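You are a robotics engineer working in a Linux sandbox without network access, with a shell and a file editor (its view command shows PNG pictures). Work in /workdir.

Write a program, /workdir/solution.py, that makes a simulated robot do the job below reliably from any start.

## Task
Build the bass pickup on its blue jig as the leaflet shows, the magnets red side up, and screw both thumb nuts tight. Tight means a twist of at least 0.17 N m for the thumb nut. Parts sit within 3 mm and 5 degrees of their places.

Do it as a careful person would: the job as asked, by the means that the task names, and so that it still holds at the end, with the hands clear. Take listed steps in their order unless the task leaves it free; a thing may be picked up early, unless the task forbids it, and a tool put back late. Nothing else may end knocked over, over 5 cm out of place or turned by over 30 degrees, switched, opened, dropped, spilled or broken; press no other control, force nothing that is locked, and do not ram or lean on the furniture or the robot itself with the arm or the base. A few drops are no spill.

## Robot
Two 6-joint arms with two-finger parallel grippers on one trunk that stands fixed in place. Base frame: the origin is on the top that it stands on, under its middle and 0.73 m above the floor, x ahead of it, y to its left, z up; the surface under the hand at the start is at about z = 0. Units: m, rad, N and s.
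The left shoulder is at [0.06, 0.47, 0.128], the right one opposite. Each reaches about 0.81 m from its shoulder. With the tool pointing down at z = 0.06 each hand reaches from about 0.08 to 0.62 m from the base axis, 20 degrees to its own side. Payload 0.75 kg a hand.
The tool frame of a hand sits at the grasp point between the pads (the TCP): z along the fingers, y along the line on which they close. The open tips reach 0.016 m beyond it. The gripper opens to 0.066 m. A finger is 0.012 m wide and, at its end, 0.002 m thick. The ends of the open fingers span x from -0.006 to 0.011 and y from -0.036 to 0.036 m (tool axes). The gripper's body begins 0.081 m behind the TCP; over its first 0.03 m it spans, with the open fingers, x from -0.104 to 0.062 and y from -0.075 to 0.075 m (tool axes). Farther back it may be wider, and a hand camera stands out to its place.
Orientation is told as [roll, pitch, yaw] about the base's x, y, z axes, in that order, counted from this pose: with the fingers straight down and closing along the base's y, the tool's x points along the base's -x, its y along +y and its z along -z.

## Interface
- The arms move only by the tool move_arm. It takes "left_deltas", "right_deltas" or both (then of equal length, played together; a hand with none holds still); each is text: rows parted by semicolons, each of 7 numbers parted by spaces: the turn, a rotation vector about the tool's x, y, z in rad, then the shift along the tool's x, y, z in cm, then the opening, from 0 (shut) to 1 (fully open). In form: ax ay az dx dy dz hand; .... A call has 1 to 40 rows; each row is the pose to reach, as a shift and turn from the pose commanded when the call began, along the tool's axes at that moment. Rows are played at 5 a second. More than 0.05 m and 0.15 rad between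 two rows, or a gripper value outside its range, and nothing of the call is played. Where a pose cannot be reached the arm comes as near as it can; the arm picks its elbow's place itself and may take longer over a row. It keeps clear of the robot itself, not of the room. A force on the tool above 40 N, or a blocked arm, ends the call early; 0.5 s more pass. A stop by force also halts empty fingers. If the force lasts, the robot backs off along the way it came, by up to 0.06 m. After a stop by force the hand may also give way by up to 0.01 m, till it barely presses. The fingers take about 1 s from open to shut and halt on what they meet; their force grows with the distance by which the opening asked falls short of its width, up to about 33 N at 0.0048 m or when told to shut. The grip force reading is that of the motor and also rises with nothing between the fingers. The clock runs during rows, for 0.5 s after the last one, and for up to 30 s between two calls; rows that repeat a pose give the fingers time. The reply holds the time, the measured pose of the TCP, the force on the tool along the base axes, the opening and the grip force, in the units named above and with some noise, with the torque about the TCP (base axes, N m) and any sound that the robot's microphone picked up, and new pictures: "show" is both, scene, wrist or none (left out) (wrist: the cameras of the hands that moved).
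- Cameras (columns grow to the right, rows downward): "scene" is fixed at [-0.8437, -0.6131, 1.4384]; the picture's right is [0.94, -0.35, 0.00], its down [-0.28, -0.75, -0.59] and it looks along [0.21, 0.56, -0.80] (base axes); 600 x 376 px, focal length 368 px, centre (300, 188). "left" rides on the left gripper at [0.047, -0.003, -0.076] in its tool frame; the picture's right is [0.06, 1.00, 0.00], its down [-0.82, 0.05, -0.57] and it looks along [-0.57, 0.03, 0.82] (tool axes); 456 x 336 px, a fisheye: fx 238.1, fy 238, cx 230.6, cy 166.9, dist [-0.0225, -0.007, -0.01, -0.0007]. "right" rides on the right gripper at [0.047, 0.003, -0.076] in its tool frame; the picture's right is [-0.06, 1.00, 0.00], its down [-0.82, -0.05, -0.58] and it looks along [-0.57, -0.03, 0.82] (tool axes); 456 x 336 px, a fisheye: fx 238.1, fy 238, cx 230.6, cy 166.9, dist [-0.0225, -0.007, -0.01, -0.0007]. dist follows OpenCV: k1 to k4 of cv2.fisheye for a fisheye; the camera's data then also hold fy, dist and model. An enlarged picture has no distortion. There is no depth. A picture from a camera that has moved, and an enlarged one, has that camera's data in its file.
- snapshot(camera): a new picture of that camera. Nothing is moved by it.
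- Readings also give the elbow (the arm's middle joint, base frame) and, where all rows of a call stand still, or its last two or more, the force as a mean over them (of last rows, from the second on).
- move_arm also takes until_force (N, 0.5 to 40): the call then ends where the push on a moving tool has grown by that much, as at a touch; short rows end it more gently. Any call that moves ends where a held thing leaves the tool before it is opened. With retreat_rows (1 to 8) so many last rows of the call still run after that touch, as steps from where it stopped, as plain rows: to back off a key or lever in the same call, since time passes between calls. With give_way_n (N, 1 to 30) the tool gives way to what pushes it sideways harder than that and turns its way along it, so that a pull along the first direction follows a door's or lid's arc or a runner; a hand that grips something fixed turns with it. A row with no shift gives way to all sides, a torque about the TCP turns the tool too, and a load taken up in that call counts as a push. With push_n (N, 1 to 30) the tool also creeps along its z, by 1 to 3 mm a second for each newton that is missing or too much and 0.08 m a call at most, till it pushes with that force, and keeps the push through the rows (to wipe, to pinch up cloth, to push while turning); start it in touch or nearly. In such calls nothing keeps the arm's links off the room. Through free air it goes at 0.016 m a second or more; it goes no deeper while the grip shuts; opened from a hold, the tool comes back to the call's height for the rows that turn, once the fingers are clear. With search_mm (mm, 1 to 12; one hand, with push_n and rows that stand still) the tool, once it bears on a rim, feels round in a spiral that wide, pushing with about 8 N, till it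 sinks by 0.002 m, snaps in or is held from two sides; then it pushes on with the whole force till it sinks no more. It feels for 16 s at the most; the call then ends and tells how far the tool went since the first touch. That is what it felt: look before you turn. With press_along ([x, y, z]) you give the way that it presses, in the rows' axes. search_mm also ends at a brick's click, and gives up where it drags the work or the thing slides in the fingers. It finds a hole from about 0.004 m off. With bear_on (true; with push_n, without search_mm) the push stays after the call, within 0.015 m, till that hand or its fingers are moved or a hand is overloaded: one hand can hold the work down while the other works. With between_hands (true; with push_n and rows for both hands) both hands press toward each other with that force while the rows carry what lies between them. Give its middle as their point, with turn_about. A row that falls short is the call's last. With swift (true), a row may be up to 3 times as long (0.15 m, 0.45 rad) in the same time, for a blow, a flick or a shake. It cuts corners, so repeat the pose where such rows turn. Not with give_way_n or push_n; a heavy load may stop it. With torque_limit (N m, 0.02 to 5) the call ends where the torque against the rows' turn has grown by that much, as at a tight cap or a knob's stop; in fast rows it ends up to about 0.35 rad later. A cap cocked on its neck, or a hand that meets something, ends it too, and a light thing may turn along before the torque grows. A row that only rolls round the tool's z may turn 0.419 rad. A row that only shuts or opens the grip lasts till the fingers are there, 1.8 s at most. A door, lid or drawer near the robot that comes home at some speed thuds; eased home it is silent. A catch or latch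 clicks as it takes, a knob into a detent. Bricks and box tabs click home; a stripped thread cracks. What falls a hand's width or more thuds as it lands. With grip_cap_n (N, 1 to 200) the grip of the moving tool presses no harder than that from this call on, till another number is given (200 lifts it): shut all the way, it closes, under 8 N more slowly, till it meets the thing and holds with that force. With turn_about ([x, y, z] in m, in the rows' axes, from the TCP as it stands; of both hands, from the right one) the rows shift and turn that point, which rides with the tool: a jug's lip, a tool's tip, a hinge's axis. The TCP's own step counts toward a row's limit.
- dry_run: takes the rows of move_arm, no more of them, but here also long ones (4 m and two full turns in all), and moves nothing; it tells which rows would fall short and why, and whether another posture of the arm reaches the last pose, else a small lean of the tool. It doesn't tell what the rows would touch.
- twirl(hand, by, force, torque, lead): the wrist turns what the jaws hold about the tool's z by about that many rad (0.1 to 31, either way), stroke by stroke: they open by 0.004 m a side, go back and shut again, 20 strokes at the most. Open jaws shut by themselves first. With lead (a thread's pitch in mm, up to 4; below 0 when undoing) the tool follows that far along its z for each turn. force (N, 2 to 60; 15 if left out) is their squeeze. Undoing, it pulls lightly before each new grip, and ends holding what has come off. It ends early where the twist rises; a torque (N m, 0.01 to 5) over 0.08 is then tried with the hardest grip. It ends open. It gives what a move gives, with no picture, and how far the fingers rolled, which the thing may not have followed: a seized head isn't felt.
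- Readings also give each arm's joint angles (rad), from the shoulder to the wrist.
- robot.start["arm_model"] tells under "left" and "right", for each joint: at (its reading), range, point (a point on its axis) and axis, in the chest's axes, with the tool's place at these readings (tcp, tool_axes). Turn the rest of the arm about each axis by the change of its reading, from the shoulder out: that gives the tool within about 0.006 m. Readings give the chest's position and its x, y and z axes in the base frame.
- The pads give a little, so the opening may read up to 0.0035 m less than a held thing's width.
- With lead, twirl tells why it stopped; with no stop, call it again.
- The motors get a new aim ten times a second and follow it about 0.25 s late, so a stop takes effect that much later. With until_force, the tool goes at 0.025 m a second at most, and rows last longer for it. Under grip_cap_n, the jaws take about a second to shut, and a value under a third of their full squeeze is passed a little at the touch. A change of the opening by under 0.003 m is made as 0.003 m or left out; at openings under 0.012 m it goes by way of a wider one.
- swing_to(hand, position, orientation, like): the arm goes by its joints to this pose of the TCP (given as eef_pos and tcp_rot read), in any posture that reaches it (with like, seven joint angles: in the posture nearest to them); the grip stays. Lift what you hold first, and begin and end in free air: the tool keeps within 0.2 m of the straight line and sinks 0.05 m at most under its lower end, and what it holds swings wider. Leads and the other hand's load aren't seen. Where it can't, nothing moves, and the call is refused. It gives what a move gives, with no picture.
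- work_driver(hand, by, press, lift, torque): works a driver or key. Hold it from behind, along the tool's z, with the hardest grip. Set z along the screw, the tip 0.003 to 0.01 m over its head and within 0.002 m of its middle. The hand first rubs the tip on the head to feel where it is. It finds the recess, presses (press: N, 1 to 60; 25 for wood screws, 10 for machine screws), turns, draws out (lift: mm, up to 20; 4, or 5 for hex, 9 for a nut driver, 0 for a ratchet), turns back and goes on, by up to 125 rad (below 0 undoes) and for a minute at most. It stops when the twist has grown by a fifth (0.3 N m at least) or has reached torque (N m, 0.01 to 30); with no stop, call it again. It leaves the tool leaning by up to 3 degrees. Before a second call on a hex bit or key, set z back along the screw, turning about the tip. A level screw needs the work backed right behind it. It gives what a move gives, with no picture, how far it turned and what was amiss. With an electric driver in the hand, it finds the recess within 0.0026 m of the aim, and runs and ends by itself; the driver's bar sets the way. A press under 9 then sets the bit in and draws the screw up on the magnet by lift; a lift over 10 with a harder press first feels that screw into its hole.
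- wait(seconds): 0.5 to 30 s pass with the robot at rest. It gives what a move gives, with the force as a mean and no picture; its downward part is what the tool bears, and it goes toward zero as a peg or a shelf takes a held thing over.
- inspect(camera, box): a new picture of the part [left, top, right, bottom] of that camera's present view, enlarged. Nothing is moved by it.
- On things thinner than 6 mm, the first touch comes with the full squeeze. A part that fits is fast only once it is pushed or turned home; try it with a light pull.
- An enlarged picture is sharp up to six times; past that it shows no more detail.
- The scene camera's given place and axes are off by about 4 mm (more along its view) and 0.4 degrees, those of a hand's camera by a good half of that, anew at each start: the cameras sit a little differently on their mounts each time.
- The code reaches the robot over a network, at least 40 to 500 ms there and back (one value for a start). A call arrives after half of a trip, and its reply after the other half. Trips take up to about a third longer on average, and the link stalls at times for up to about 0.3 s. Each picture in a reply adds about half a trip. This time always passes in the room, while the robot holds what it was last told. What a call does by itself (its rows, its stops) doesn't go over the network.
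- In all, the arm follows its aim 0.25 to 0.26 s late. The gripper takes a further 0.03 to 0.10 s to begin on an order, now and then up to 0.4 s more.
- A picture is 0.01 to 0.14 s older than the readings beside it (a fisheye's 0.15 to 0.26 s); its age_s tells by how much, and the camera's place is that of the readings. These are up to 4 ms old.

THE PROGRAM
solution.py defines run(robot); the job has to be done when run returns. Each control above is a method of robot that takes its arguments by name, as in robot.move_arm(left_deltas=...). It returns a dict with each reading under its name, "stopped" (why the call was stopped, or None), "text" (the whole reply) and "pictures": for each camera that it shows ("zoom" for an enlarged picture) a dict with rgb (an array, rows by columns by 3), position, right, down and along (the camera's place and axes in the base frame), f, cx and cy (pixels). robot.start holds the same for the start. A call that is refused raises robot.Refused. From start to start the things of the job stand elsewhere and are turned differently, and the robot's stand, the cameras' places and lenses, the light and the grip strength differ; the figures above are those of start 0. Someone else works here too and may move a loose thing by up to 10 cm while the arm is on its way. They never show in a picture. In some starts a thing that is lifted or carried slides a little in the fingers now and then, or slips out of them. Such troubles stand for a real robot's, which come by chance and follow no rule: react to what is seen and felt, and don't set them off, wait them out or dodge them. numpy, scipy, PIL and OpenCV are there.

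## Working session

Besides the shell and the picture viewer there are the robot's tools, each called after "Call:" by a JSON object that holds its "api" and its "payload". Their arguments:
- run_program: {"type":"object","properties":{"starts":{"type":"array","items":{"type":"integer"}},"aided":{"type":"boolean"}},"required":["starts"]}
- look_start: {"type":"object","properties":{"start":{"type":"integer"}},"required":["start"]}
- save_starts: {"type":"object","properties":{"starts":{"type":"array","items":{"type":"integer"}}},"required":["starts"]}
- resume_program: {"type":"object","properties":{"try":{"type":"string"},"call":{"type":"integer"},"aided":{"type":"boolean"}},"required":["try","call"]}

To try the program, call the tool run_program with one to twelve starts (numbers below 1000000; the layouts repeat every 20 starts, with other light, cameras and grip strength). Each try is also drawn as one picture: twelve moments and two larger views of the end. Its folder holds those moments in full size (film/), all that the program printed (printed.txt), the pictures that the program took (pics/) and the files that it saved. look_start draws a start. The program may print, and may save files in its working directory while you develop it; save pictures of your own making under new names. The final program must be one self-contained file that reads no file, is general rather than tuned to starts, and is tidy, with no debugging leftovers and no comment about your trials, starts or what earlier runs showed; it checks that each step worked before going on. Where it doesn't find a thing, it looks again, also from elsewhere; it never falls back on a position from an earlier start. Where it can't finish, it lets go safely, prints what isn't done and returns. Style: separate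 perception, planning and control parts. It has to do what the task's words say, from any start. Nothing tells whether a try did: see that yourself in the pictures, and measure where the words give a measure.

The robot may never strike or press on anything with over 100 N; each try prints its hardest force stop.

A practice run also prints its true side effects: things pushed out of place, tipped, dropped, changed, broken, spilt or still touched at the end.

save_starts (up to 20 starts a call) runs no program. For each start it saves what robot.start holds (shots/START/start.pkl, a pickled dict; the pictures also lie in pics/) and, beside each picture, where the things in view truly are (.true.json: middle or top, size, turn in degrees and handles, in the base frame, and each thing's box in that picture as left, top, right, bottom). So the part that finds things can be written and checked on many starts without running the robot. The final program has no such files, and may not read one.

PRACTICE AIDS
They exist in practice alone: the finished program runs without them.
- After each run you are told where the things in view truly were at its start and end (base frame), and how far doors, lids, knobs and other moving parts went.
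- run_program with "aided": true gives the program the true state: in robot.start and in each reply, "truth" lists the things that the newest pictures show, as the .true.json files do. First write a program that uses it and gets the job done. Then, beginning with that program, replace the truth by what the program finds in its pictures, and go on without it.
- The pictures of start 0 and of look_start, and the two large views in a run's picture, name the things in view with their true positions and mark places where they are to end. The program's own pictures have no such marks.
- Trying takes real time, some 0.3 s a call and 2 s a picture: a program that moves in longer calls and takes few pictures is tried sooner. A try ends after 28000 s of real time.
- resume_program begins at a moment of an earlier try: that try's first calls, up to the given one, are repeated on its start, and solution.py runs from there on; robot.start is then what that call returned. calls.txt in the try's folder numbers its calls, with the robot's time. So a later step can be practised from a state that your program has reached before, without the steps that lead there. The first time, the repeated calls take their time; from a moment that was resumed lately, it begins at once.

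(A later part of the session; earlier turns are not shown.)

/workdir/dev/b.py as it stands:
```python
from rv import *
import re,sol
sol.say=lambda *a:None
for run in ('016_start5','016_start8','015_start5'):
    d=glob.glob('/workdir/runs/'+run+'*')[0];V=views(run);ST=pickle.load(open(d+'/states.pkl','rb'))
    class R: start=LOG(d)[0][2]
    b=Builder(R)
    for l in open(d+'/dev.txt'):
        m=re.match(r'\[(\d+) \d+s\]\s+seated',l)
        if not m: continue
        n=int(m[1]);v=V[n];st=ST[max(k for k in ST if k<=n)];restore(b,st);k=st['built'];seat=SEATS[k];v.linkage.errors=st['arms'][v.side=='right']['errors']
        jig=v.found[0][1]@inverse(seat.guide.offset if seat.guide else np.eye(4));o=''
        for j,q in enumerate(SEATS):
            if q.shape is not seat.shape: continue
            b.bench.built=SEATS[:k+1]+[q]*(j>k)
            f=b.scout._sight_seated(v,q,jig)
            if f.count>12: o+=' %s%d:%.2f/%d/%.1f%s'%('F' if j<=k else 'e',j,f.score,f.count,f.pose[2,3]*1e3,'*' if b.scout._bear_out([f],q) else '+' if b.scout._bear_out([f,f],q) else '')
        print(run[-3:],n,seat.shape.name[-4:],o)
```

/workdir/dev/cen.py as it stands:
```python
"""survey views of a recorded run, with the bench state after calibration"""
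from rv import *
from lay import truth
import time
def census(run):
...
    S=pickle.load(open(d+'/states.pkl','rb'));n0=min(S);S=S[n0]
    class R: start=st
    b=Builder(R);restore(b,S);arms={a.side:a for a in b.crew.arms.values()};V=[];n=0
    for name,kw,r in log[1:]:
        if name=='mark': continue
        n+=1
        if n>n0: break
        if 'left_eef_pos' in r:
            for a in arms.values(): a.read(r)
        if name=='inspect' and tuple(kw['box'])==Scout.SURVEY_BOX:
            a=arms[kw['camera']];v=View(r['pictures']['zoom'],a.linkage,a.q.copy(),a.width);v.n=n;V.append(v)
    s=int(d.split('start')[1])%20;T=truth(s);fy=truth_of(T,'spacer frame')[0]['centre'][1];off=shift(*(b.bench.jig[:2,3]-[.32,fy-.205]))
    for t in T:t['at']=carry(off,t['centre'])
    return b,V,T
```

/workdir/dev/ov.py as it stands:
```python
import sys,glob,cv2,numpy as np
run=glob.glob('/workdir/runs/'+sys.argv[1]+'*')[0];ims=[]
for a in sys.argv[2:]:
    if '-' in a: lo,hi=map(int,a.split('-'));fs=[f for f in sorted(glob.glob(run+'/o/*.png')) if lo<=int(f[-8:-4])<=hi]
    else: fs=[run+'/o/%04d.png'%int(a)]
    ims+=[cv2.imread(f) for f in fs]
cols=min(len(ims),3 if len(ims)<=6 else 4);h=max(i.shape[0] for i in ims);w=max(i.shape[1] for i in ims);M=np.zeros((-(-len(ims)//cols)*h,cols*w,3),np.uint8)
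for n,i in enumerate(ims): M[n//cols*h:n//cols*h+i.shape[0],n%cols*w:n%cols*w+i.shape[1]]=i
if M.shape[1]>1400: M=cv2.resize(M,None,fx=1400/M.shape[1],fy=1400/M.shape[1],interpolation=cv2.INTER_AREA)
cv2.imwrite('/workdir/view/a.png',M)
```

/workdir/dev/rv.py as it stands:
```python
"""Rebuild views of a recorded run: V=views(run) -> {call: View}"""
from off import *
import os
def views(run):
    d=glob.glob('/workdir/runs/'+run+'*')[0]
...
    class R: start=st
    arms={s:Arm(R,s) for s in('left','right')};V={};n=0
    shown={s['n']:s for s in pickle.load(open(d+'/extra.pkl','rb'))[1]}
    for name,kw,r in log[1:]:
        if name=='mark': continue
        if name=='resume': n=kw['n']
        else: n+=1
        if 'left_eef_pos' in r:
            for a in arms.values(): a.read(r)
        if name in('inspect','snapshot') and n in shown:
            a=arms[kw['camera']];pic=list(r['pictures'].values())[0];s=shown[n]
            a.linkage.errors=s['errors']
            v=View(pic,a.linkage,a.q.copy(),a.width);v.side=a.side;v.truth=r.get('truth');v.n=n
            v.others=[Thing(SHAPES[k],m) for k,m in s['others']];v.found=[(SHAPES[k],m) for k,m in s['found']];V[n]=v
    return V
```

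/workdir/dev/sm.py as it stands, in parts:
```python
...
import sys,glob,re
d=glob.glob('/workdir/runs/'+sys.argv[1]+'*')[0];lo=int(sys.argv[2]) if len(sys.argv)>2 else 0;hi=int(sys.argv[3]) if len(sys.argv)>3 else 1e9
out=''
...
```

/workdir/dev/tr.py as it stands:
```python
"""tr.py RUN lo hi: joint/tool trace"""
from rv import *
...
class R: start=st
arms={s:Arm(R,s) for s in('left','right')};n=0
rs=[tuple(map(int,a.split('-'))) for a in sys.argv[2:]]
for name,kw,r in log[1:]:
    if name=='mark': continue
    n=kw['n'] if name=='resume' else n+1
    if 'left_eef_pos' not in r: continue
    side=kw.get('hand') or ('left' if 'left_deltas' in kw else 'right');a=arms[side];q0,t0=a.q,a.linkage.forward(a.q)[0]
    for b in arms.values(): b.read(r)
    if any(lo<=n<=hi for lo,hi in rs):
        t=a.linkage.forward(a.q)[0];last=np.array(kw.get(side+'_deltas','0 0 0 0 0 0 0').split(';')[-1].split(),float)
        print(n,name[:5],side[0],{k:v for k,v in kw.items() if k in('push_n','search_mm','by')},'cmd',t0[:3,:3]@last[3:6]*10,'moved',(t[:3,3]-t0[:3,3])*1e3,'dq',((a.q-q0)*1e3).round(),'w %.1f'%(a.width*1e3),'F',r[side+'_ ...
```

```bash
cd /workdir; for s in 0 1 2 3 4 6 7 8 10 13 16 17; do echo -n "$s: "; tail -n1 runs/022_start$s/dev.txt; done; python3 dev/sm.py 022_start1/ 2>/dev/null | head -0; sed -i "s#sys.argv\[1\]+'\*')\[0\]#sys.argv[1]+'*');d=sorted(d,key=len)[0]#" dev/sm.py; python3 dev/sm.py 022_start1; python3 dev/sm.py 022_start10; grep -n "glob" dev/*.py | cut -c1-150
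```

```text
0: [764 1475s] real 2700 s, cpu 83 s, 270 MB
1: [328 720s] real 1099 s, cpu 111 s, 321 MB
2: [682 1301s] real 2702 s, cpu 88 s, 271 MB
3: [458 852s] real 1265 s, cpu 105 s, 272 MB
4: [376 775s] real 1450 s, cpu 103 s, 271 MB
6: [476 895s] real 1403 s, cpu 90 s, 412 MB
7: [712 1375s] real 2712 s, cpu 82 s, 272 MB
8: [565 1139s] real 1844 s, cpu 99 s, 270 MB
10: [656 1197s] real 2687 s, cpu 81 s, 271 MB
13: [543 1069s] real 1649 s, cpu 94 s, 415 MB
16: [293 568s] real 902 s, cpu 71 s, 271 MB
17: [465 927s] real 1440 s, cpu 91 s, 404 MB

92 194s baseplate#0 L c0.07 L0/0: see0.86(-1.0 0.1 -0.5) s0 s1 G49.5 h.85 k.99 h.87 k.99 s0 in23.4/2.7 in13.1/2.7 in1.8/2.7 k.92 =0.91(-0.1 -0.2 -0.6)
110 254s frame#1 L c0.01 L0/0: see0.96(-0.1 -0.1 -0.6) s4 s3 G49.1 h.90 k.97(-2.5 -0.6 -2.0) h.92 k.97 s5 in24.4/0.6 in16.7/0.6 in11.3/0.6 FELT(-0.1 0.9 -0.6) {eased [0.1 0.3 -0.9 0.0 0.9 0.1] None} in-0.6/0.6 k.81 =0.97(1.1 0.4 -0.2)
142 326s magnet#2 L c0.31 L0/0: see0.91(1.5 -0.3 1.1) s0 s2 G7.0 h.87 k.73 h.88 k.71 s7 in4.9/3.7 k.73 =0.80(0.3 0.1 1.7)
168 373s magnet#3 L c1.75 L0/0: see0.92(-1.3 -0.1 1.1) s0 s1 G7.0 h.87 k.78(0.1 0.5 -2.4) h.90 k.72 s3 in6.9/4.0 in3.7/4.0 k.91 =0.94(-0.3 0.4 3.0) k.91 =0.79(-0.1 0.4 4.3) k.97 =0.72(-0.2 -0.3 1.0) k.97 =0.00(0.0 0.0 0.0) k.77 =0.58(0.3 0.1 8.1) k.77 =0.79(0.1 0.3 7.7) k.79 =0.00(0.0 0.0 0.0)
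198 435s magnet#3 L c0.69 L0/0: see0.74(-3.5 0.3 -5.1) {NO PLAN (([320.9 11.2 49.2] 0.02))} {stock bar magnet ((0.20 211 -100 31) (0.18 377 95 15) (0.16 384 -79 37))} {stock bar magnet ((0.53 232 201 31) (0.48 313 192 34) (0.46 236 200 15))} {NO PLAN (([232.2 200.8 30.4] 179.99))} {stock bar magnet ((0.56 230 280 30) (0.54 236 280 16) (0.54 225 280 17))} {NO PLAN (([230.5 279.9 29.7] 90.00))} {stock bar magnet ((0.44 235 200 18) (0.41 308 190 20) (0.41 226 280 23))}
309 671s magnet#3 L SPOT c1.78 L8/8: see0.81(-0.2 -2.2 -0.5) s1 s0 G8.5 STOP<row 6 (left hand): the held thing left the tool ()> {LOST 0.00} {stock bar magnet ((0.50 236 280 18) (0.48 226 280 18) (0.45 226 200 18))} {FAILURE the bar magnet did not go in} {real 1099 s, cpu 111 s, 321 MB}

92 182s baseplate#0 L c0.06 L0/0: see0.92(0.3 0.3 0.7) s0 s5!(0.6 -0.5 0.7) G49.3 h.90 k.97 h.90 k.98 s5 in22.3/2.6 in8.8/2.6 in1.9/2.6 k.88 =0.93(-0.1 0.3 -1.0)
119 252s frame#1 L c0.01 L0/0: see0.97(0.1 -0.4 0.4) s2 s5 G49.0 h.94 k.98 h.94 k.98 s1 in23.4/0.0 in12.9/0.0 in3.1/0.0 in-0.4/0.0 k.90 =0.97(0.7 0.0 -0.4)
146 296s magnet#2 L c0.32 L0/0: see0.90(0.2 -0.2 0.3) s0 s1 G7.0 h.90 k.74 h.93 k.67 s2 in5.5/5.8 k.70 =0.84(0.2 0.2 1.1)
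166 332s magnet#3 L c0.31 L0/0: see0.90(0.3 0.7 0.6) s1 s2 G7.0 h.85(-1.3 1.6 -12.8 26.8) k.75 h.83 k.71 s1 in6.0/6.0 k.88 =0.75(-0.1 0.0 1.6) k.88 =0.83(0.0 -0.4 1.0)
186 366s coil#4 R c0.65 L15/9: see0.90(-0.8 0.6 -1.7)
189 374s coil#4 R SPOT c4.42 L16/10: see0.90(0.6 -0.4 -0.9) s1 s4 G21.7 h.87(1.9 0.7 -9.6 10.4) s1 {set down [211.7 43.8 29.6] [213.0 44.4 29.9]}
211 417s coil#4 L c0.24 L0/0: see0.87(-0.1 -4.2 -1.9)
215 426s coil#4 L c1.52 L20/0: see0.87(0.2 0.6 -1.4) s0 s0 G21.0 h.92 k.91 h.92 k.90 s0 in0.0/0.3 k.92 =0.97(-0.1 -0.3 -0.3)
230 450s coil#5 R c1.56 L0/0: see0.92(0.5 -0.1 -0.3) s1 s1 G21.0 h.88 k.93 h.87 k.89 s1 h.94 k.90 in3.2/2.7 k.98 =0.86(0.1 -0.4 0.4) k.98 =0.91(-0.0 -0.1 -0.0)
250 482s piece#6 R c0.48 L9/9: see0.84(-0.1 0.3 -0.6) s0 s1 G8.4 h.86 k.75 h.89 k.88 s3 in19.4/6.8 in8.7/6.8 in6.5/6.8 k.84 =0.98(0.0 -0.4 0.0)
272 522s piece#7 R c0.36 L9/9: see0.79(0.1 0.2 -0.6) s0 s1 G8.4 h.93 k.92 h.94 k.92 s3 in19.8/6.3 in8.4/6.3 in6.1/6.3 k.86 =0.97(-0.3 0.4 -0.4)
294 561s piece#8 R c0.36 L9/9: see0.92(-1.5 0.3 -0.3) s1 s1 G8.4 h.92 k.92 h.93 k.91 s1 in20.4/5.7 in11.1/5.7 in6.9/5.7 k.90 =0.98(-0.1 -0.3 0.1)
314 596s piece#9 R c0.35 L9/9: see0.93(-0.8 0.1 -0.3) s1 s2 G8.0 h.94 k.96 h.96 k.92 s1 in15.5/6.1 in5.5/6.1 k.95 =0.98(0.3 0.0 0.6)
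336 631s piece#10 R c0.33 L0/0: see0.86(0.0 -0.2 -0.1) s0 s1 G8.4 h.89 k.92 h.95 k.94 s6 in23.3/5.4 in14.5/5.4 in5.6/5.4 k.81 =0.99(-0.1 -0.1 0.2)
362 676s piece#11 L c0.13 L0/0: see0.86(0.5 0.1 -1.0) s1 s0 G8.0 h.92 k.91 h.88 k.89 s7!(-0.6 1.0 -0.7) in20.0/5.4 in7.7/5.4 in5.2/5.4 k.94 =0.92(0.1 0.4 0.6)
390 727s piece#12 L c0.48 L9/9: see0.76(-0.7 1.3 -1.7) s1 s1 G8.4 h.95 k.84 h.94 k.84 s2 in20.1/5.4 in8.8/5.4 in5.2/5.4 k.76 =0.96(0.2 0.1 0.3)
413 768s piece#13 L c0.13 L0/0: see0.86(-0.1 0.2 -1.3) s4!(1.9 -0.8 1.0) s3 G8.4 h.93 k.73 h.94 k.87 s1 in17.4/3.8 in5.4/3.8 in3.5/3.8 k.94 =0.00(0.0 0.0 0.0) k.88 =0.87(-0.1 -0.2 0.7) k.94 =0.00(0.0 0.0 0.0) k.88 =0.88(-0.2 -0.3 0.7) k.94 =0.85(-0.4 -0.2 0.1) k.88 =0.85(-0.3 -0.4 0.3) k.94 =0.85(-0.4 -0.2 -0.1) k.88 =0.85(-0.0 -0.0 0.7) k.97 =0.85(-0.4 -0.1 0.9) k.97 =0.84(-0.5 -0.1 0.5)
441 815s cover#14 L c0.32 L0/0: see0.89(0.0 -0.2 -1.1) s0 s3 G50.4 h.86 k.98 h.86 k.96 s1 in13.2/0.0 in3.3/0.0 in3.2/0.0 FELT(0.1 0.3 -3.7) in-0.7/0.0 k.88 =0.86(-0.3 -0.3 -0.3)
464 868s nut#15 L c0.02 L0/0: see0.64(-0.7 0.1 -0.6) s1 s1 G22.7 h.83 k.94 h.81 k.94 s1 in8.5/5.5 in6.4/5.5 {nut 0.66 78 [0.5 -1.0 -0.1] in tool [-0.0 0.1 9.8]} s4 {nut 0.64 78 [-0.1 0.9 -0.9] in tool [0.6 -0.2 8.7]} s0 {nut 0.60 78 [-0.2 -0.1 -0.7] in tool [1.3 -0.8 9.2]} s2 {nut 0.65 78 [0.1 -0.1 -0.9] in tool [0.2 -0.1 8.4]} s0 {nut 0.67 78 [0.0 -0.1 -0.9] in tool [0.4 -0.1 9.3]} s2 {nut 0.61 78 [-0.2 0.0 -1.1] in tool [-1.2 0.1 9.1]} s1 {nut 0.59 73 [0.2 0.1 -1.0] in tool [-0.3 0.0 8.4]} s0 STOP<row 12 (left hand): the torque grew by the amount asked ()> {eased [0.2 0.1 -0.2 -0.0 -0.1 3.6] None} {nut 0.65 73 [-0.6 -0.1 -0.3] in tool [0.0 -0.3 8.6]} s2 {TWIST 0.24 False -50.99 0.14 25.00 ((128.00 95))} {eased [-0.0 0.6 -0.6 0.1 0.8 -3.5] None} {nut 0.64 76 [-0.5 0.5 1.2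] in tool [2.1 2.3 7.2]} s2 STOP<row 3 (left hand): the torque grew by the amount asked ()> {TWIST 0.24 True -14.16 -0.14 24.80 ((122.00 95))} {eased [-0.5 1.0 -1.2 1.3 1.3 4.1] None} {nut 0.62 77 [-0.0 -0.7 -0.0] in tool [0.5 -0.8 7.0]} s1 {TWIST 0.24 False -50.52 0.14 25.10 ((115.00 95))} {eased [0.5 1.2 -1.2 -0.8 1.7 -2.6] None} {nut 0.67 77 [0.2 -0.1 -0.1] in tool [1.7 2.3 6.9]} s2 STOP<row 4 (left hand): the torque grew by the amount asked ()> {TWIST 0.22 True -32.12 -0.08 25.60 ((112.00 95))} {eased [-0.7 -0.1 0.8 2.1 -0.7 4.3] None}
569 1039s nut#16 R c0.01 L0/0: see0.61(-1.2 -0.2 0.3) s0 s1 G22.7 h.75 k.78 h.73 k.91 s0 in11.9/5.5 in6.0/5.5 {nut 0.72 78 [0.7 0.5 1.4] in tool [0.7 0.6 8.2]} s0 {nut 0.63 78 [-0.1 0.2 -0.5] in tool [1.2 -0.1 8.6]} s0 {nut 0.68 78 [-0.4 -0.4 -2.1] in tool [0.8 -0.6 10.4]} s1 {nut 0.68 78 [0.2 0.1 -1.0] in tool [1.3 -0.2 8.2]} s0 {nut 0.59 78 [-0.3 0.0 -0.6] in tool [0.8 -0.5 7.7]} s0 {nut 0.60 78 [0.7 0.1 -0.0] in tool [0.4 0.1 7.5]} s0 {nut 0.68 78 [0.1 0.1 -1.0] in tool [-0.1 0.4 8.1]} s0 STOP<row 11 (right hand): the torque grew by the amount asked ()> {eased [-0.1 -0.0 0.0 0.2 -0.1 -6.6] None} {nut 0.65 74 [-1.0 -0.8 -2.0] in tool [0.5 -0.3 10.1]} s1 STOP<row 3 (right hand): the torque grew by the amount asked ()> {TWIST 0.24 True 23.47 -0.14 25.20 ((112.00 95))} {eased [-0.2 0.3 -0.5 0.6 0.6 -3.2] None} {nut 0.66 79 [0.6 -0.5 1.2] in tool [1.1 1.5 7.2]} s1 {TWIST 0.24 False 50.87 0.18 24.70 ((112.00 95) (80.00 -25))} {eased [0.1 0.1 -0.2 -0.3 0.2 3.1] None} {nut 0.70 72 [0.2 0.8 -0.4] in tool [0.5 1.5 8.3]} s1 STOP<row 4 (right hand): the torque grew by the amount asked ()> {TWIST 0.24 True 33.94 -0.18 25.30 ((112.00 95) (79.00 -25))} {eased [-0.1 -0.0 0.0 0.3 -0.0 -4.1] None} {FAILURE LAST} {real 2687 s, cpu 81 s, 271 MB}
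dev/b.py:5:    d=glob.glob('/workdir/runs/'+run+'*')[0];V=views(run);ST=pickle.load(open(d+'/states.pkl','rb'))
dev/cen.py:6:    d=glob.glob('/workdir/runs/'+run+'*')[0];log=LOG(d);st=log[0][2]
dev/e.py:617:    global _OUT, REC, _T0
dev/harness.py:86:    global _OUT, REC, _T0
dev/lay.py:1:import json,glob,pickle
dev/lint.py:7:        if s.is_global() and s.is_referenced() and s.get_name() not in G: print('undefined',s.get_name(),'in',t.get_name(),t.get_lineno(
dev/lint.py:17:    if g not in names and g!='run': print('unused global',g)
dev/off.py:1:import sys,pickle,glob; sys.path.insert(0,'/workdir/dev')
dev/ov.py:1:import sys,glob,cv2,numpy as np
dev/ov.py:2:run=glob.glob('/workdir/runs/'+sys.argv[1]+'*')[0];ims=[]
dev/ov.py:4:    if '-' in a: lo,hi=map(int,a.split('-'));fs=[f for f in sorted(glob.glob(run+'/o/*.png')) if lo<=int(f[-8:-4])<=hi]
dev/rv.py:5:    d=glob.glob('/workdir/runs/'+run+'*')[0]
dev/sm.py:2:import sys,glob,re
dev/sm.py:3:d=glob.glob('/workdir/runs/'+sys.argv[1]+'*');d=sorted(d,key=len)[0];lo=int(sys.argv[2]) if len(sys.argv)>2 else 0;hi=int(sys.argv[3]) if 
dev/sol.py:2287:    global _OUT, REC, _T0
dev/tr.py:3:d=glob.glob('/workdir/runs/'+sys.argv[1]+'*')[0];log=LOG(d);st=log[0][2]
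```

```bash
cd /workdir; sed -i -E "s#glob.glob\(('/workdir/runs/'\+(run|sys.argv\[1\])\+'\*')\)\[0\]#min(glob.glob(\1),key=len)#" dev/b.py dev/cen.py dev/ov.py dev/rv.py dev/tr.py build.py; for s in 3 4 8 16; do echo "#### $s"; python3 dev/sm.py 022_start$s 120; done
```

```text
#### 3
 h.94 k.98 h.93 k.99 s7!(0.4 -0.0 4.6) in23.0/0.1 in14.5/0.1 in11.1/0.1 FELT(-0.2 0.2 -11.4) in-0.2/0.1 k.84 =0.98(1.6 0.4 -0.2)
138 283s magnet#2 L c0.91 L0/0: see0.86(0.1 -0.4 0.8) s0 s2 G6.7 h.85 k.74 h.87 k.67 s1 in4.7/4.6 k.70 =0.86(0.4 -0.1 1.8)
158 318s magnet#3 L c0.72 L0/0: see0.89(-1.3 0.3 0.4) s1 s1 G6.7 STOP<row 3 (left hand): the held thing left the tool ()> {LOST 0.00} {stock bar magnet ((1.00 397 156 24) (0.47 320 139 17) (0.43 332 139 17))}
177 354s magnet#3 L c0.82 L0/0: see0.86(-0.7 0.6 -0.1) s1 s0 G6.7 h.94 k.78(-0.7 -0.6 -3.3) h.89 k.64 s4 in6.6/4.2 in3.3/4.2 k.92 =0.72(-0.0 0.2 1.2) k.92 =0.65(0.5 -0.0 2.0) k.79 =0.00(0.0 0.0 0.0) k.74 =0.92(0.4 -0.1 1.7)
203 399s coil#4 R c1.63 L23/0: see0.95(-0.5 1.7 -0.6) s0 s5!(-0.9 -0.1 -1.2) G20.8 h.89 k.93 h.91 k.92 s5 in0.6/0.0 k.92 =0.89(0.1 -0.3 -0.3)
231 445s coil#5 R SPOT c0.96 L18/9: see0.49(-0.4 -0.3 -3.5)
233 450s coil#5 R c1.54 L0/0: see0.39(0.5 1.0 -1.6) {stock wound coil ((0.34 193 -236 39) (0.30 534 -137 40) (0.30 209 -221 20))} {NO PLAN ()} {stock wound coil ((0.35 209 -222 23) (0.31 385 -477 84) (0.30 378 -486 78))}
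328 601s coil#5 R c1.75 L0/0: see0.64(0.8 -0.8 -2.2)
332 616s coil#5 R c1.69 L9/0: see0.65(0.3 0.3 -0.1) s1 s5 G20.8 h.64 k.81 h.57 k.84 s7!(1.9 -1.3 0.0) h.59 k.90 s7!(0.9 -0.0 -0.3) h.59 k.80 in3.0/2.9 k.33 =0.18(-0.1 0.2 2.3) k.33 =0.42(-0.2 -0.7 5.1) k.98 =0.26(-0.2 0.0 4.1) k.98 =0.17(0.0 -0.1 -1.0) k.41 =0.14(0.1 0.0 0.1) k.41 =0.22(-0.1 0.0 0.5) k.48 =0.14(-0.0 0.0 4.5) k.48 =0.25(0.1 0.2 -1.3) k.96 =0.23(0.0 0.0 1.4) k.96 =0.16(-0.1 -0.1 -0.5) {stock wound coil ((0.39 304 -21 80) (0.27 269 -31 24) (0.27 357 -24 88) (0.25 359 -43 80))} {stock wound coil ((0.57 260 -30 17) (0.29 260 -68 17) (0.25 388 -43 103) (0.21 355 -42 80))}
395 728s coil#4 L SPOT c6.86 L44/45: see0.22(0.7 -2.8 -6.8) {NO PLAN (([260.4 -29.6 17.2] 161.85))} {stock wound coil ((0.48 268 -11 16) (0.42 265 -29 17) (0.34 260 -66 17) (0.32 345 78 28))} {NO PLAN (([265.2 -29.4 16.9] 160.83))} {stock wound coil ((0.33 255 -67 20) (0.30 365 1 53) (0.29 384 -50 43) (0.28 364 -16 52))} {NO PLAN (([261.3 -28.9 21.1] 171.76))} {NO PLAN ()} {FAILURE the wound coil did not go in} {real 1265 s, cpu 105 s, 272 MB}
#### 4
 h.88 k.99(-2.2 -0.3 -1.0) h.87 k.98 s2 in18.6/0.2 in11.3/0.2 FELT(-1.1 1.2 -11.1) in0.3/0.2 k.92 =0.94(1.1 -0.0 -0.3)
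134 280s magnet#2 L c0.31 L0/0: see0.81(-0.1 0.3 -0.3) s1 s3 G6.8 h.88 k.72 h.89 k.70 s1 in4.3/4.7 k.67 =0.92(0.0 -0.2 0.8)
156 317s magnet#3 L c0.31 L0/0: see0.87(-0.1 -0.1 -0.2) s0 s0 G6.8 h.88 k.73 h.85 k.66 s1 in6.1/5.7 k.79 =0.86(0.1 -0.2 1.6) k.79 =0.74(-0.3 -0.2 1.6)
173 345s coil#4 R c0.25 L6/9: see0.60(-1.1 1.0 0.7) s0 s2 G20.9 h.59(-0.1 0.0 -8.1 -107.9) k.85 h.58 k.88 s7!(-1.6 0.2 -0.7) in3.5/0.3 FELT(-5.8 -8.4 -3.2) {eased [0.3 1.3 -3.3 0.2 -5.3 0.6] None} in0.1/0.3 k.75 =0.13(-0.1 -0.3 4.3) k.94(0.2 -0.4 -2.3) =0.17(0.1 0.1 1.9) k.81 =0.26(0.1 0.7 1.5) k.85 =0.25(-0.1 0.6 2.7) k.89 =0.12(0.1 0.1 4.5) {stock wound coil ((0.47 348 61 89) (0.38 349 20 80) (0.27 346 43 87))}
221 443s coil#4 L SPOT c7.20 L45/45: see0.47(6.0 -2.6 -6.0)
225 469s coil#4 L SPOT c6.72 L45/45: see0.28(-0.9 -4.3 1.6)
228 490s coil#4 R c4.34 L30/18: see0.87(-0.3 0.6 -1.5) s1 s3 G20.9 h.90 k.78 h.84 k.67 s7!(-2.8 -0.4 -7.3) h.84 k.49 h.83 k.68 s7!(-1.3 0.2 -6.4) in13.3/0.0 STOP<row 5 (right hand): the force on the tool passed its limit at 42 > in13.6/0.0 FELT(-2.3 -5.2 0.2) {eased [-0.1 0.0 -0.3 -0.5 -0.0 0.1] None} in13.8/0.0 h.87(-0.0 1.7 -4.9 -21.3) k.50 h.85 k.56 s7!(-1.8 -2.1 -7.8) h.80 k.52 h.79 k.54 STOP<row 4 (right hand): the force on the tool passed its limit at 41 > in14.8/2.1 in15.1/2.1 FELT(-1.3 -3.9 -0.1) {eased [-0.6 -0.7 0.7 0.8 -4.9 -2.3] None} in15.3/2.1 h.80 k.59 h.84 k.54 h.82 k.57 s7!(-1.0 -2.0 -7.6) h.82 k.58 s7!(-0.3 -1.4 -7.9) in15.1/2.8 STOP<row 5 (right hand): the force on the tool passed its limit at 42 > in15.6/2.8 FELT(2.6 0.9 -0.2) {eased [0.2 -0.7 0.5 0.1 -1.5 4.0] None} in15.8/2.8 h.84 k.66 h.87 k.56 s7!(-1.7 -1.5 -7.9) h.85(2.6 -0.1 -7.8 -238.1) STOP<row 4 (right hand): the force on the tool passed its limit at 48 > s3!(-4.1 1.5 -2.2) {set down [306.1 -86.6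 35.2] [302.3 -87.5 29.6]}
341 705s coil#4 R c3.38 L26/9: see0.44(-6.5 6.7 1.8) {stock wound coil ((0.82 237 -88 22) (0.79 296 -89 22) (0.59 278 -97 23) (0.58 223 -101 22))}
353 731s coil#4 R SPOT c3.64 L20/0: see0.88(0.3 0.8 -1.4) s0 s5!(0.3 -0.6 -1.3) G20.9 h.85 s1 {set down [211.3 63.3 29.1] [211.4 64.8 29.9]} {FAILURE the wound coil did not go in} {real 1450 s, cpu 103 s, 271 MB}
#### 8
 see0.96(0.6 -0.3 -0.5) s0 s2 G49.0 STOP<row 5 (left hand): the held thing left the tool ()> {LOST 0.00} {stock spacer frame ((0.92 329 211 21) (0.57 329 230 20) (0.55 329 192 23))}
137 299s frame#1 L c0.08 L0/0: see0.96(0.2 -0.8 0.1) s0 s2 G49.0 STOP<row 5 (left hand): the held thing left the tool ()> {LOST 1.40} {stock spacer frame ((0.92 328 211 22) (0.55 328 193 23) (0.54 329 230 20))}
155 337s frame#1 L c0.11 L0/0: see0.97(0.3 -0.2 -0.4) s0 s1 G49.0 h.92(0.6 -5.0 -1.2 6.5) k.99 h.91 k.98 s1 in24.5/0.0 in24.4/0.0 FELT(-0.4 3.0 -13.3) in11.1/0.0 h.95 k.91 in11.2/0.0 in11.1/0.0 FELT(-1.3 1.5 -11.3) in-0.5/0.0 k.83 =0.97(-1.5 -0.2 -0.2)
179 396s magnet#2 L c0.51 L8/0: see0.87(0.5 -0.1 -0.4)
182 404s magnet#2 L c0.47 L0/0: see0.88(-1.1 0.1 -0.1) s0 s1 G6.9 h.86 k.77 h.92 k.65 s1 in4.0/3.8 k.71 =0.74(-0.1 -0.3 1.6)
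200 435s magnet#3 L c0.31 L0/0: see0.90(1.2 -0.3 1.1) s1 s3 G6.9 h.91 k.76 h.89 k.69 s3 in4.7/3.6 k.92 =0.91(0.2 -0.3 0.5) k.92 =0.71(0.4 0.2 2.1)
223 473s coil#4 R c1.00 L18/18: see0.64(-1.7 1.1 -3.1) s1 s2 G20.7 h.65 k.86 h.65 k.93 s7!(0.9 -0.4 0.3) in6.6/0.2 FELT(1.1 5.7 -5.5) in1.7/0.2 k.72 =0.25(0.1 0.6 3.7) k.89 =0.44(-0.2 0.2 3.5) k.67 =0.17(-0.1 0.7 0.8) k.74 =0.21(-0.1 0.8 0.8) k.86 =0.38(0.1 0.7 3.1) {stock wound coil ((0.21 348 58 87) (0.19 310 -11 90) (0.16 306 44 70))}
272 572s coil#4 R c0.84 L9/9: see0.95(1.3 -0.2 -0.6) s1 s5 G20.7 h.94 k.84 h.92(-0.3 0.1 2.0 -65.6) k.74 s7!(0.7 -3.0 -7.8) h.93(-0.4 0.4 2.5 -60.3) k.75 s7!(-0.4 -1.0 -7.5) in14.1/0.4 STOP<row 4 (right hand): the force on the tool passed its limit at 44 > in13.5/0.4 FELT(1.7 3.9 0.0) {eased [0.5 -0.1 -0.8 -2.2 1.6 1.7] None} in13.7/0.4 h.94(-0.7 2.2 -5.4 -86.2) k.70 h.91 k.68 s7!(-0.7 -2.6 -8.2) h.94(-0.7 0.1 2.9 -66.5) k.74 s7!(-1.0 -1.0 -8.1) in15.0/3.1 STOP<row 6 (right hand): the force on the tool passed its limit at 41 > in15.9/3.1 FELT(0.8 2.2 -0.5) {eased [0.8 0.8 -1.7 -1.7 0.3 2.5] None} in15.8/3.1 h.94(-0.7 0.3 -1.7 -76.0) k.67 h.95 k.70 s7!(-2.3 -2.3 -9.0) h.93(-0.6 0.2 6.1 -62.2) k.68 s7!(-1.0 -0.2 -8.5) in15.5/4.0 STOP<row 4 (right hand): the force on the tool passed its limit at 45 > in16.4/4.0 FELT(0.2 -3.2 -0.8) {eased [1.0 -0.8 0.6 -0.5 -3.9 -0.1] None} in16.6/4.0 h.95(-0.6 0.1 -2.4 -64.6) k.73 h.94 k.71 s7!(-2.1 -1.8 -9.9) STOP<row 13 (right hand): the force on the tool passed its limit at 41> h.20 s3!(-1.1 -1.2 -1.5) {set down [426.3 -181.5 27.3] [426.2 -182.9 29.9]}
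380 790s coil#4 R c1.06 L9/9: see0.94(-0.5 -8.7 -1.6)
383 798s coil#4 R c5.25 L24/9: see0.94(1.3 -0.1 -1.0) s1 s1 G20.7 h.90 k.82 h.91 k.77 s6 in2.9/0.0 in-0.1/0.0 k.87 =0.97(-0.3 -0.0 -0.2) {stock wound coil ((0.67 378 -33 21) (0.57 376 -51 21) (0.48 504 -356 21))} {NO PLAN (([377.8 -32.7 23.0] 90.00))} {stock wound coil ((0.66 378 -32 21) (0.31 380 -3 20) (0.29 380 24 21))} {NO PLAN (([377.9 -32.1 23.0] 90.00))} {stock wound coil ((0.51 376 -39 24) (0.35 382 10 21) (0.30 378 44 25))} {NO PLAN (([376.2 -39.0 23.0] 90.00))} {stock wound coil ((0.42 376 -56 28) (0.30 371 -427 88) (0.30 224 -344 44))} {NO PLAN (([378.4 -32.5 23.0] 90.00))} {stock wound coil ((0.32 391 -4 75) (0.28 332 -352 47) (0.28 130 389 10))} {NO PLAN (([377.8 -32.3 23.0] 90.00))} {NO PLAN ()} {FAILURE the wound coil did not go in} {real 1844 s, cpu 99 s, 270 MB}
#### 16
 h.95 k.97(-3.0 -0.3 -1.3) h.95 k.97 s1 in19.7/0.0 in10.0/0.0 in0.0/0.0 k.84 =0.98(0.2 -0.0 -0.2)
132 271s magnet#2 L c0.31 L0/0: see0.90(1.5 0.6 1.9) s2 s5!(1.9 -1.0 0.2) G6.9 h.86(-1.7 -0.8 -2.7 19.2) k.77 h.87 k.69 s4 in6.1/4.0 in4.0/4.0 k.72 =0.83(0.3 -0.0 1.8)
161 321s magnet#3 L c0.32 L0/0: see0.90(-1.5 -0.7 1.6) s0 s0 G6.9 h.92 k.77 h.88(-0.3 -0.0 0.1 56.2) k.75 s4 in4.5/3.8 k.91 =0.70(-0.4 -0.1 2.5) k.91 =0.75(-0.1 -0.4 1.2) k.81 =0.00(0.0 0.0 0.0) k.73 =0.82(0.2 -0.0 1.3)
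185 362s coil#4 R c1.01 L18/9: see0.93(0.3 0.0 0.9) s1 s2 G21.1 h.91 k.81 h.89 k.75 s2 in1.0/0.3 k.86 =0.97(0.1 0.2 0.1)
208 402s coil#5 R SPOT c3.72 L11/11: see0.80(2.2 2.6 2.7)
210 405s coil#5 R SPOT c7.68 L29/63: see0.89(0.0 -2.8 2.5)
212 409s coil#5 R SPOT c4.00 L11/9: see0.93(-0.2 0.0 0.4) s0 s0 G22.4 h.84 s0 {set down [212.7 24.6 12.2] [213.5 24.7 12.1]}
227 436s coil#5 R SPOT c1.68 L0/0: see0.90(0.2 -0.8 0.9) s2 s0 G21.1 h.87 s0 {set down [232.0 24.3 11.3] [233.4 24.7 12.0]}
245 472s coil#5 L SPOT c9.26 L45/45: see0.88(0.2 -0.1 1.8) s0 s1 G21.1 h.88 s0 {set down [212.4 40.3 53.9] [213.3 37.7 56.0]}
264 512s coil#5 R SPOT c5.95 L45/45: see0.96(0.7 -1.6 -0.7) s1 s5 G21.1 h.95 s0 {set down [231.6 23.8 29.3] [233.4 24.7 29.9]} {FAILURE the wound coil did not go in} {real 902 s, cpu 71 s, 271 MB}
```

```bash
cd /workdir; grep -E "stock wound|MOVE wound|sight wound" runs/022_start4/dev.txt | head -8 | cut -c1-220;  grep -E "stock wound|MOVE wound|sight wound" runs/022_start8/dev.txt | head -6| cut -c1-220; grep -E "stock wound|MOVE wound|sight wound" runs/022_start3/dev.txt | head -14| cut -c1-220; cat dev/ov.py; python3 dev/ov.py 022_start4 174-200
```

```text
[92 174s]  stock wound coil ((0.68 303 -90 22) (0.63 184 -128 21) (0.55 286 -99 22) (0.52 136 -99 10))
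[173 345s] MOVE wound coil 4 [184.1 -127.7 21.0] (right seat cost 0.25 lean 6.36 9.00 open 36.00 drop 0.00 [332.4 35.4 70.9])
[177 356s]   sight wound coil 0.60 210 [-1.1 1.0 0.7 -131.7 37.8 5.7]
[221 443s]  stock wound coil ((0.47 348 61 89) (0.38 349 20 80) (0.27 346 43 87))
[221 443s] MOVE wound coil 4 [348.4 60.7 88.9] (left SPOT cost 7.20 lean 44.99 45.00 open 28.00 drop 0.00 [368.9 169.3 48.7])
[225 469s]   sight wound coil 0.47 246 [6.0 -2.6 -6.0 -3.0 -23.7 -0.7]
[225 469s] MOVE wound coil 4 [342.4 54.5 91.5] (left SPOT cost 6.72 lean 45.03 45.00 open 28.00 drop 0.00 [222.6 4.8 81.7])
[228 490s]   sight wound coil 0.28 278 [-0.9 -4.3 1.6 -299.6 -24.4 -9.5]
[92 186s]  stock wound coil ((0.85 426 -183 21) (0.62 424 -164 21) (0.61 429 -202 22) (0.56 168 -100 19))
[223 473s] MOVE wound coil 4 [168.2 -99.6 21.4] (right seat cost 1.00 lean 18.18 18.00 open 36.00 drop 0.00 [331.8 24.2 68.8])
[228 483s]   sight wound coil 0.64 151 [-1.7 1.1 -3.1 25.9 8.5 21.5]
[272 572s]  stock wound coil ((0.21 348 58 87) (0.19 310 -11 90) (0.16 306 44 70))
[272 572s] MOVE wound coil 4 [426.2 -182.9 22.9] (right seat cost 0.84 lean 9.00 9.00 open 31.00 drop 0.00 [332.2 33.1 70.9])
[276 585s]   sight wound coil 0.95 151 [1.3 -0.2 -0.6 0.4 -4.4 5.5]
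[92 177s]  stock wound coil ((0.48 297 -230 24) (0.39 189 -219 21) (0.39 338 81 20) (0.35 208 -218 20))
[203 399s] MOVE wound coil 4 [297.3 -230.2 23.6] (right seat cost 1.63 lean 23.09 0.00 open 36.00 drop 0.00 [342.1 -10.7 70.5])
[207 408s]   sight wound coil 0.95 199 [-0.5 1.7 -0.6 -108.0 -15.5 15.7]
[231 445s] MOVE wound coil 5 [189.2 -218.9 24.3] (right SPOT cost 0.96 lean 17.92 9.00 open 36.00 drop 0.00 [240.8 -31.7 35.2])
[233 450s]   sight wound coil 0.49 209 [-0.4 -0.3 -3.5 -246.3 -27.2 58.3]
[233 450s] MOVE wound coil 5 [189.0 -220.0 22.9] (right seat cost 1.54 lean 0.21 0.00 open 36.00 drop 3.15 [319.2 -12.0 77.9])
[236 458s]   sight wound coil 0.39 140 [0.5 1.0 -1.6 -3.6 0.6 -32.9]
[282 527s]  stock wound coil ((0.34 193 -236 39) (0.30 534 -137 40) (0.30 209 -221 20))
[328 601s]  stock wound coil ((0.35 209 -222 23) (0.31 385 -477 84) (0.30 378 -486 78))
[328 601s] MOVE wound coil 5 [190.4 -219.9 22.9] (right seat cost 1.75 lean 0.00 0.00 open 36.00 drop 3.35 [319.3 -19.1 77.9])
[332 616s]   sight wound coil 0.64 151 [0.8 -0.8 -2.2 -31.5 160.5 -33.8]
[332 616s] MOVE wound coil 5 [190.5 -219.0 20.8] (right seat cost 1.69 lean 9.37 0.00 open 36.00 drop 3.15 [319.2 -12.0 77.9])
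[334 618s]   sight wound coil 0.65 155 [0.3 0.3 -0.1 21.6 0.3 -0.2]
[386 705s]  stock wound coil ((0.39 304 -21 80) (0.27 269 -31 24) (0.27 357 -24 88) (0.25 359 -43 80))
import sys,glob,cv2,numpy as np
run=min(glob.glob('/workdir/runs/'+sys.argv[1]+'*'),key=len);ims=[]
for a in sys.argv[2:]:
    if '-' in a: lo,hi=map(int,a.split('-'));fs=[f for f in sorted(glob.glob(run+'/o/*.png')) if lo<=int(f[-8:-4])<=hi]
    else: fs=[run+'/o/%04d.png'%int(a)]
    ims+=[cv2.imread(f) for f in fs]
cols=min(len(ims),3 if len(ims)<=6 else 4);h=max(i.shape[0] for i in ims);w=max(i.shape[1] for i in ims);M=np.zeros((-(-len(ims)//cols)*h,cols*w,3),np.uint8)
for n,i in enumerate(ims): M[n//cols*h:n//cols*h+i.shape[0],n%cols*w:n%cols*w+i.shape[1]]=i
if M.shape[1]>1400: M=cv2.resize(M,None,fx=1400/M.shape[1],fy=1400/M.shape[1],interpolation=cv2.INTER_AREA)
cv2.imwrite('/workdir/view/a.png',M)
```

View /workdir/view/a.png

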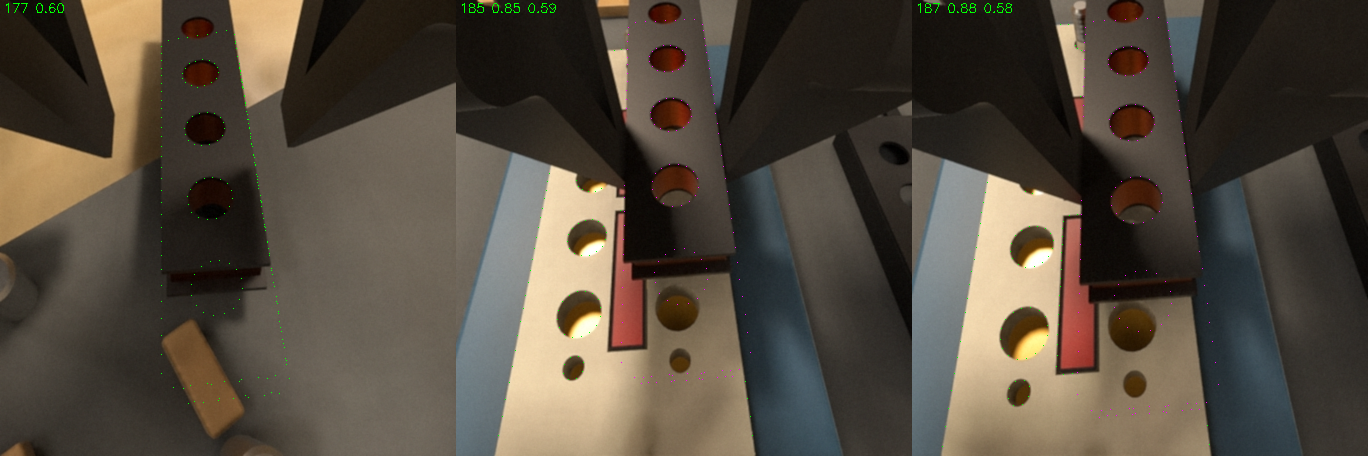

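```bash
cd /workdir; python3 dev/sm.py 022_start6 | tail -n 7; echo; python3 dev/sm.py 022_start13 | tail -n 14; echo;  python3 dev/sm.py 022_start17 | tail -n 5; grep -h "stock pole" runs/022_start{6,13,17}/dev.txt | grep "^\[92" | cut -c1-400
```

```text
349 645s piece#11 R c0.15 L0/0: see0.79(-0.6 -0.2 -1.1) s1 s0 G8.3 h.87 k.83 h.87 k.84 s0 in19.6/5.7 in7.2/5.7 in5.3/5.7 k.85 =0.99(-0.3 -0.0 0.4)
369 686s piece#12 R c0.13 L0/0: see0.73(0.1 -0.8 -1.0) s1 s1 G8.3 h.89 k.94 h.89 k.87 s5 in18.0/4.9 in6.0/4.9 k.81 =0.82(0.0 -0.1 0.5)
393 729s piece#13 L c0.96 L18/18: see0.25(1.0 0.7 -1.4) {NO PLAN (([390.5 192.1 11.7] 90.00))} {stock pole piece ((0.53 518 234 44) (0.50 432 -276 24) (0.46 222 -154 23))} {stock pole piece ((0.64 391 271 14) (0.63 390 201 14) (0.58 218 -191 16))}
444 814s piece#13 L c6.49 L36/54: see0.40(2.7 -0.1 0.2) {stock pole piece ((0.45 335 287 20) (0.43 391 210 23) (0.42 306 287 16))} {stock pole piece ((0.61 390 200 13) (0.55 326 186 15) (0.53 308 287 16))}
457 850s piece#13 L c6.55 L36/54: see0.33(2.9 -0.2 0.1) {stock pole piece ((0.47 333 187 14) (0.47 391 262 21) (0.40 300 286 20))} {stock pole piece ((0.55 307 187 16) (0.50 328 187 18) (0.47 308 286 17))}
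470 878s piece#13 L c6.71 L36/54: see0.51(-10.0 0.5 -2.1)
472 884s piece#13 L c0.49 L9/9: see0.26(5.7 1.2 -2.1) {FAILURE the pole piece did not go in} {real 1403 s, cpu 90 s, 412 MB}

181 381s coil#4 R c0.22 L9/9: see0.88(0.4 -0.4 3.4) s3 s2 G20.9 h.83 k.89 h.83 k.84 s4 in0.0/0.0 k.90 =0.88(-0.2 -0.1 -0.6)
209 432s coil#5 L SPOT c1.58 L0/0: see0.91(0.4 0.1 -0.1) s2 s1 G13.2 h.92 s0 {set down [241.0 43.5 22.1] [241.9 43.1 23.0]}
229 474s coil#5 L SPOT c9.27 L45/45: see0.90(-0.6 -0.6 -0.5) s0 s3 G13.2 h.88 s0 {set down [235.3 34.4 55.0] [235.4 32.8 56.0]}
250 516s coil#5 L SPOT c5.17 L45/45: see0.93(-0.7 -0.4 -0.1) s0 s1 G20.9 h.95 s0 {set down [232.8 44.6 30.2] [235.4 45.8 29.9]}
267 551s coil#5 L c1.65 L0/0: see0.89(1.2 -0.0 -0.4) s0 s5!(-0.3 1.2 -0.3) G20.9 h.91 k.99 h.92 k.73 s2 h.92 k.99 in4.0/2.8 h.89 k.94 s4 h.90 k.00 in3.4/2.6 h.91 k.98 s6 h.93 k.99 in4.3/2.8 k.99 =0.84(-0.1 0.2 -0.2) k.99 =0.94(-0.2 0.3 -0.0)
316 630s piece#6 R c0.60 L9/9: see0.87(-0.6 -0.1 0.2) s1 s5!(-0.7 0.4 -1.8) G8.1 h.78 k.73 h.79(-0.1 -0.6 -0.8 -56.2) k.64 in17.3/3.9 in2.8/3.9 k.76 =0.96(0.2 -0.1 0.0)
340 675s piece#7 R c0.36 L9/9: see0.71(1.4 0.3 -0.8) s0 s3 G8.1 h.80(0.7 -1.8 2.2 0.7) k.92 h.75 k.67 s7!(1.2 -0.4 -1.2) in20.7/4.8 in8.1/4.8 in4.7/4.8 k.90 =0.98(-0.1 0.2 0.4)
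369 725s piece#8 R c0.35 L9/9: see0.86(0.6 -0.7 -0.5) s1 s1 G8.1 h.80 k.84 h.83 k.82 s6 in21.7/5.5 in11.0/5.5 in6.0/5.5 k.68 =0.89(-0.3 0.1 0.2)
394 766s piece#9 R c0.35 L9/9: see0.74(-0.2 -0.9 -1.4) s1 s1 G7.9 h.86 k.70 h.84 k.75 s1 in17.8/6.3 in6.0/6.3 k.78 =0.89(0.2 -0.0 0.6)
414 803s piece#10 R c0.95 L18/18: see0.71(-0.3 1.3 -1.5) s1 s3 G8.1 h.87 k.90 h.83 k.79 s3 in22.0/6.5 in11.1/6.5 in6.7/6.5 k.82 =0.86(0.3 0.4 0.1)
438 842s piece#11 L c1.43 L17/27: see0.39(0.9 0.0 0.7) {stock pole piece ((0.49 519 242 17) (0.35 533 150 45) (0.34 534 159 44) (0.34 532 145 44) (0.33 531 135 41))} {stock pole piece ((0.41 533 154 38) (0.39 523 226 23) (0.33 515 235 14) (0.33 521 236 18) (0.32 536 164 38))}
452 878s piece#11 R c0.24 L0/0: see0.78(-0.2 1.2 -1.0) s0 s1 G8.1 h.89 k.94 h.84 k.96 s6 in17.9/6.3 in7.3/6.3 k.91 =0.84(-0.2 -0.4 0.7)
478 931s piece#12 R c0.96 L18/18: see0.18(0.6 0.4 -0.4) {NO PLAN (([390.3 -10.4 10.7] 90.00) ([309.6 -273.2 10.8] 90.00) ([533.0 153.6 38.5] 78.90) ([523.4 226.3 23.0] 90.00))} {NO PLAN (([309.6 -273.2 10.8] 90.00) ([533.0 153.6 38.5] 78.90) ([523.4 226.3 23.0] 90.00))} {NO PLAN (([533.0 153.6 38.5] 78.90) ([523.4 226.3 23.0] 90.00))} {NO PLAN (([523.4 226.3 23.0] 90.00))} {stock pole piece ((0.55 306 -267 23) (0.51 530 243 27) (0.47 491 -147 20) (0.46 337 192 22))} {stock pole piece ((0.63 391 277 16) (0.59 392 206 14) (0.55 309 291 16) (0.54 225 281 16))}
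528 1022s piece#12 L c6.97 L36/54: see0.41(3.2 0.2 -0.7) {stock pole piece ((0.40 337 191 17) (0.37 337 292 17) (0.33 321 206 30))} {stock pole piece ((0.54 329 191 14) (0.53 310 292 15) (0.50 330 292 15))} {FAILURE the pole piece did not go in} {real 1649 s, cpu 94 s, 415 MB}

372 738s piece#11 R c0.15 L0/0: see0.77(0.5 -0.2 -0.3) s0 s1 G8.2 h.89 k.82 h.91 k.82 s2 in20.3/6.0 in19.6/6.0 FELT(-0.4 -1.0 -14.1) in5.4/6.0 k.84 =0.82(0.1 -0.3 0.1)
393 780s piece#12 L c0.95 L18/18: see0.29(0.2 0.7 -0.9)
398 793s piece#12 R c1.01 L18/18: see0.24(-3.6 -1.8 2.4) {NO PLAN (([325.9 -46.6 16.6] 90.00) ([213.3 -152.7 11.0] 90.00))} {NO PLAN (([213.3 -152.7 11.0] 90.00))} {stock pole piece ((0.55 444 -171 21) (0.53 427 -94 23) (0.49 433 -103 24) (0.48 222 203 32))} {stock pole piece ((0.62 386 275 14) (0.57 219 281 17) (0.56 386 205 14) (0.56 322 190 14))}
448 878s piece#12 L c6.59 L36/54: see0.52(9.4 -1.0 -1.8)
450 890s piece#12 L c7.08 L36/54: see0.45(-2.4 -0.2 0.7) {stock pole piece ((0.41 331 291 18) (0.39 386 213 26) (0.38 301 290 17) (0.31 329 190 29))} {stock pole piece ((0.55 304 291 15) (0.53 322 191 17) (0.48 303 191 17) (0.44 314 291 21))} {FAILURE the pole piece did not go in} {real 1440 s, cpu 91 s, 404 MB}
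[92 180s]  stock pole piece ((0.66 452 -122 23) (0.64 482 -181 23) (0.64 305 -89 24) (0.62 440 -153 22) (0.60 344 -299 23) (0.58 265 -294 24) (0.56 471 -278 21) (0.54 519 236 35) (0.54 431 -276 22) (0.53 513 -175 27))
[92 180s]  stock pole piece ((0.50 391 192 12) (0.50 272 -191 15) (0.48 343 -96 8))
[92 191s]  stock pole piece ((0.69 230 -216 24) (0.66 490 -24 24) (0.58 424 -227 22) (0.57 524 243 35) (0.57 415 -300 21) (0.56 471 -260 21) (0.54 430 -177 21) (0.54 521 -169 28) (0.54 306 -266 21) (0.45 493 -155 27))
[92 191s]  stock pole piece ((0.54 395 197 10) (0.52 390 -10 11) (0.49 433 -186 14) (0.47 310 -273 11))
[92 184s]  stock pole piece ((0.64 198 -236 22) (0.62 245 -246 23) (0.59 290 -170 24) (0.56 263 -72 23) (0.56 429 -58 21) (0.51 425 -251 24) (0.49 517 239 32) (0.47 511 -172 29) (0.47 429 -96 21) (0.46 160 -36 30))
[92 184s]  stock pole piece ((0.55 268 -188 16) (0.48 389 266 10) (0.47 326 -47 14) (0.47 271 -150 9) (0.42 213 -153 11))
```

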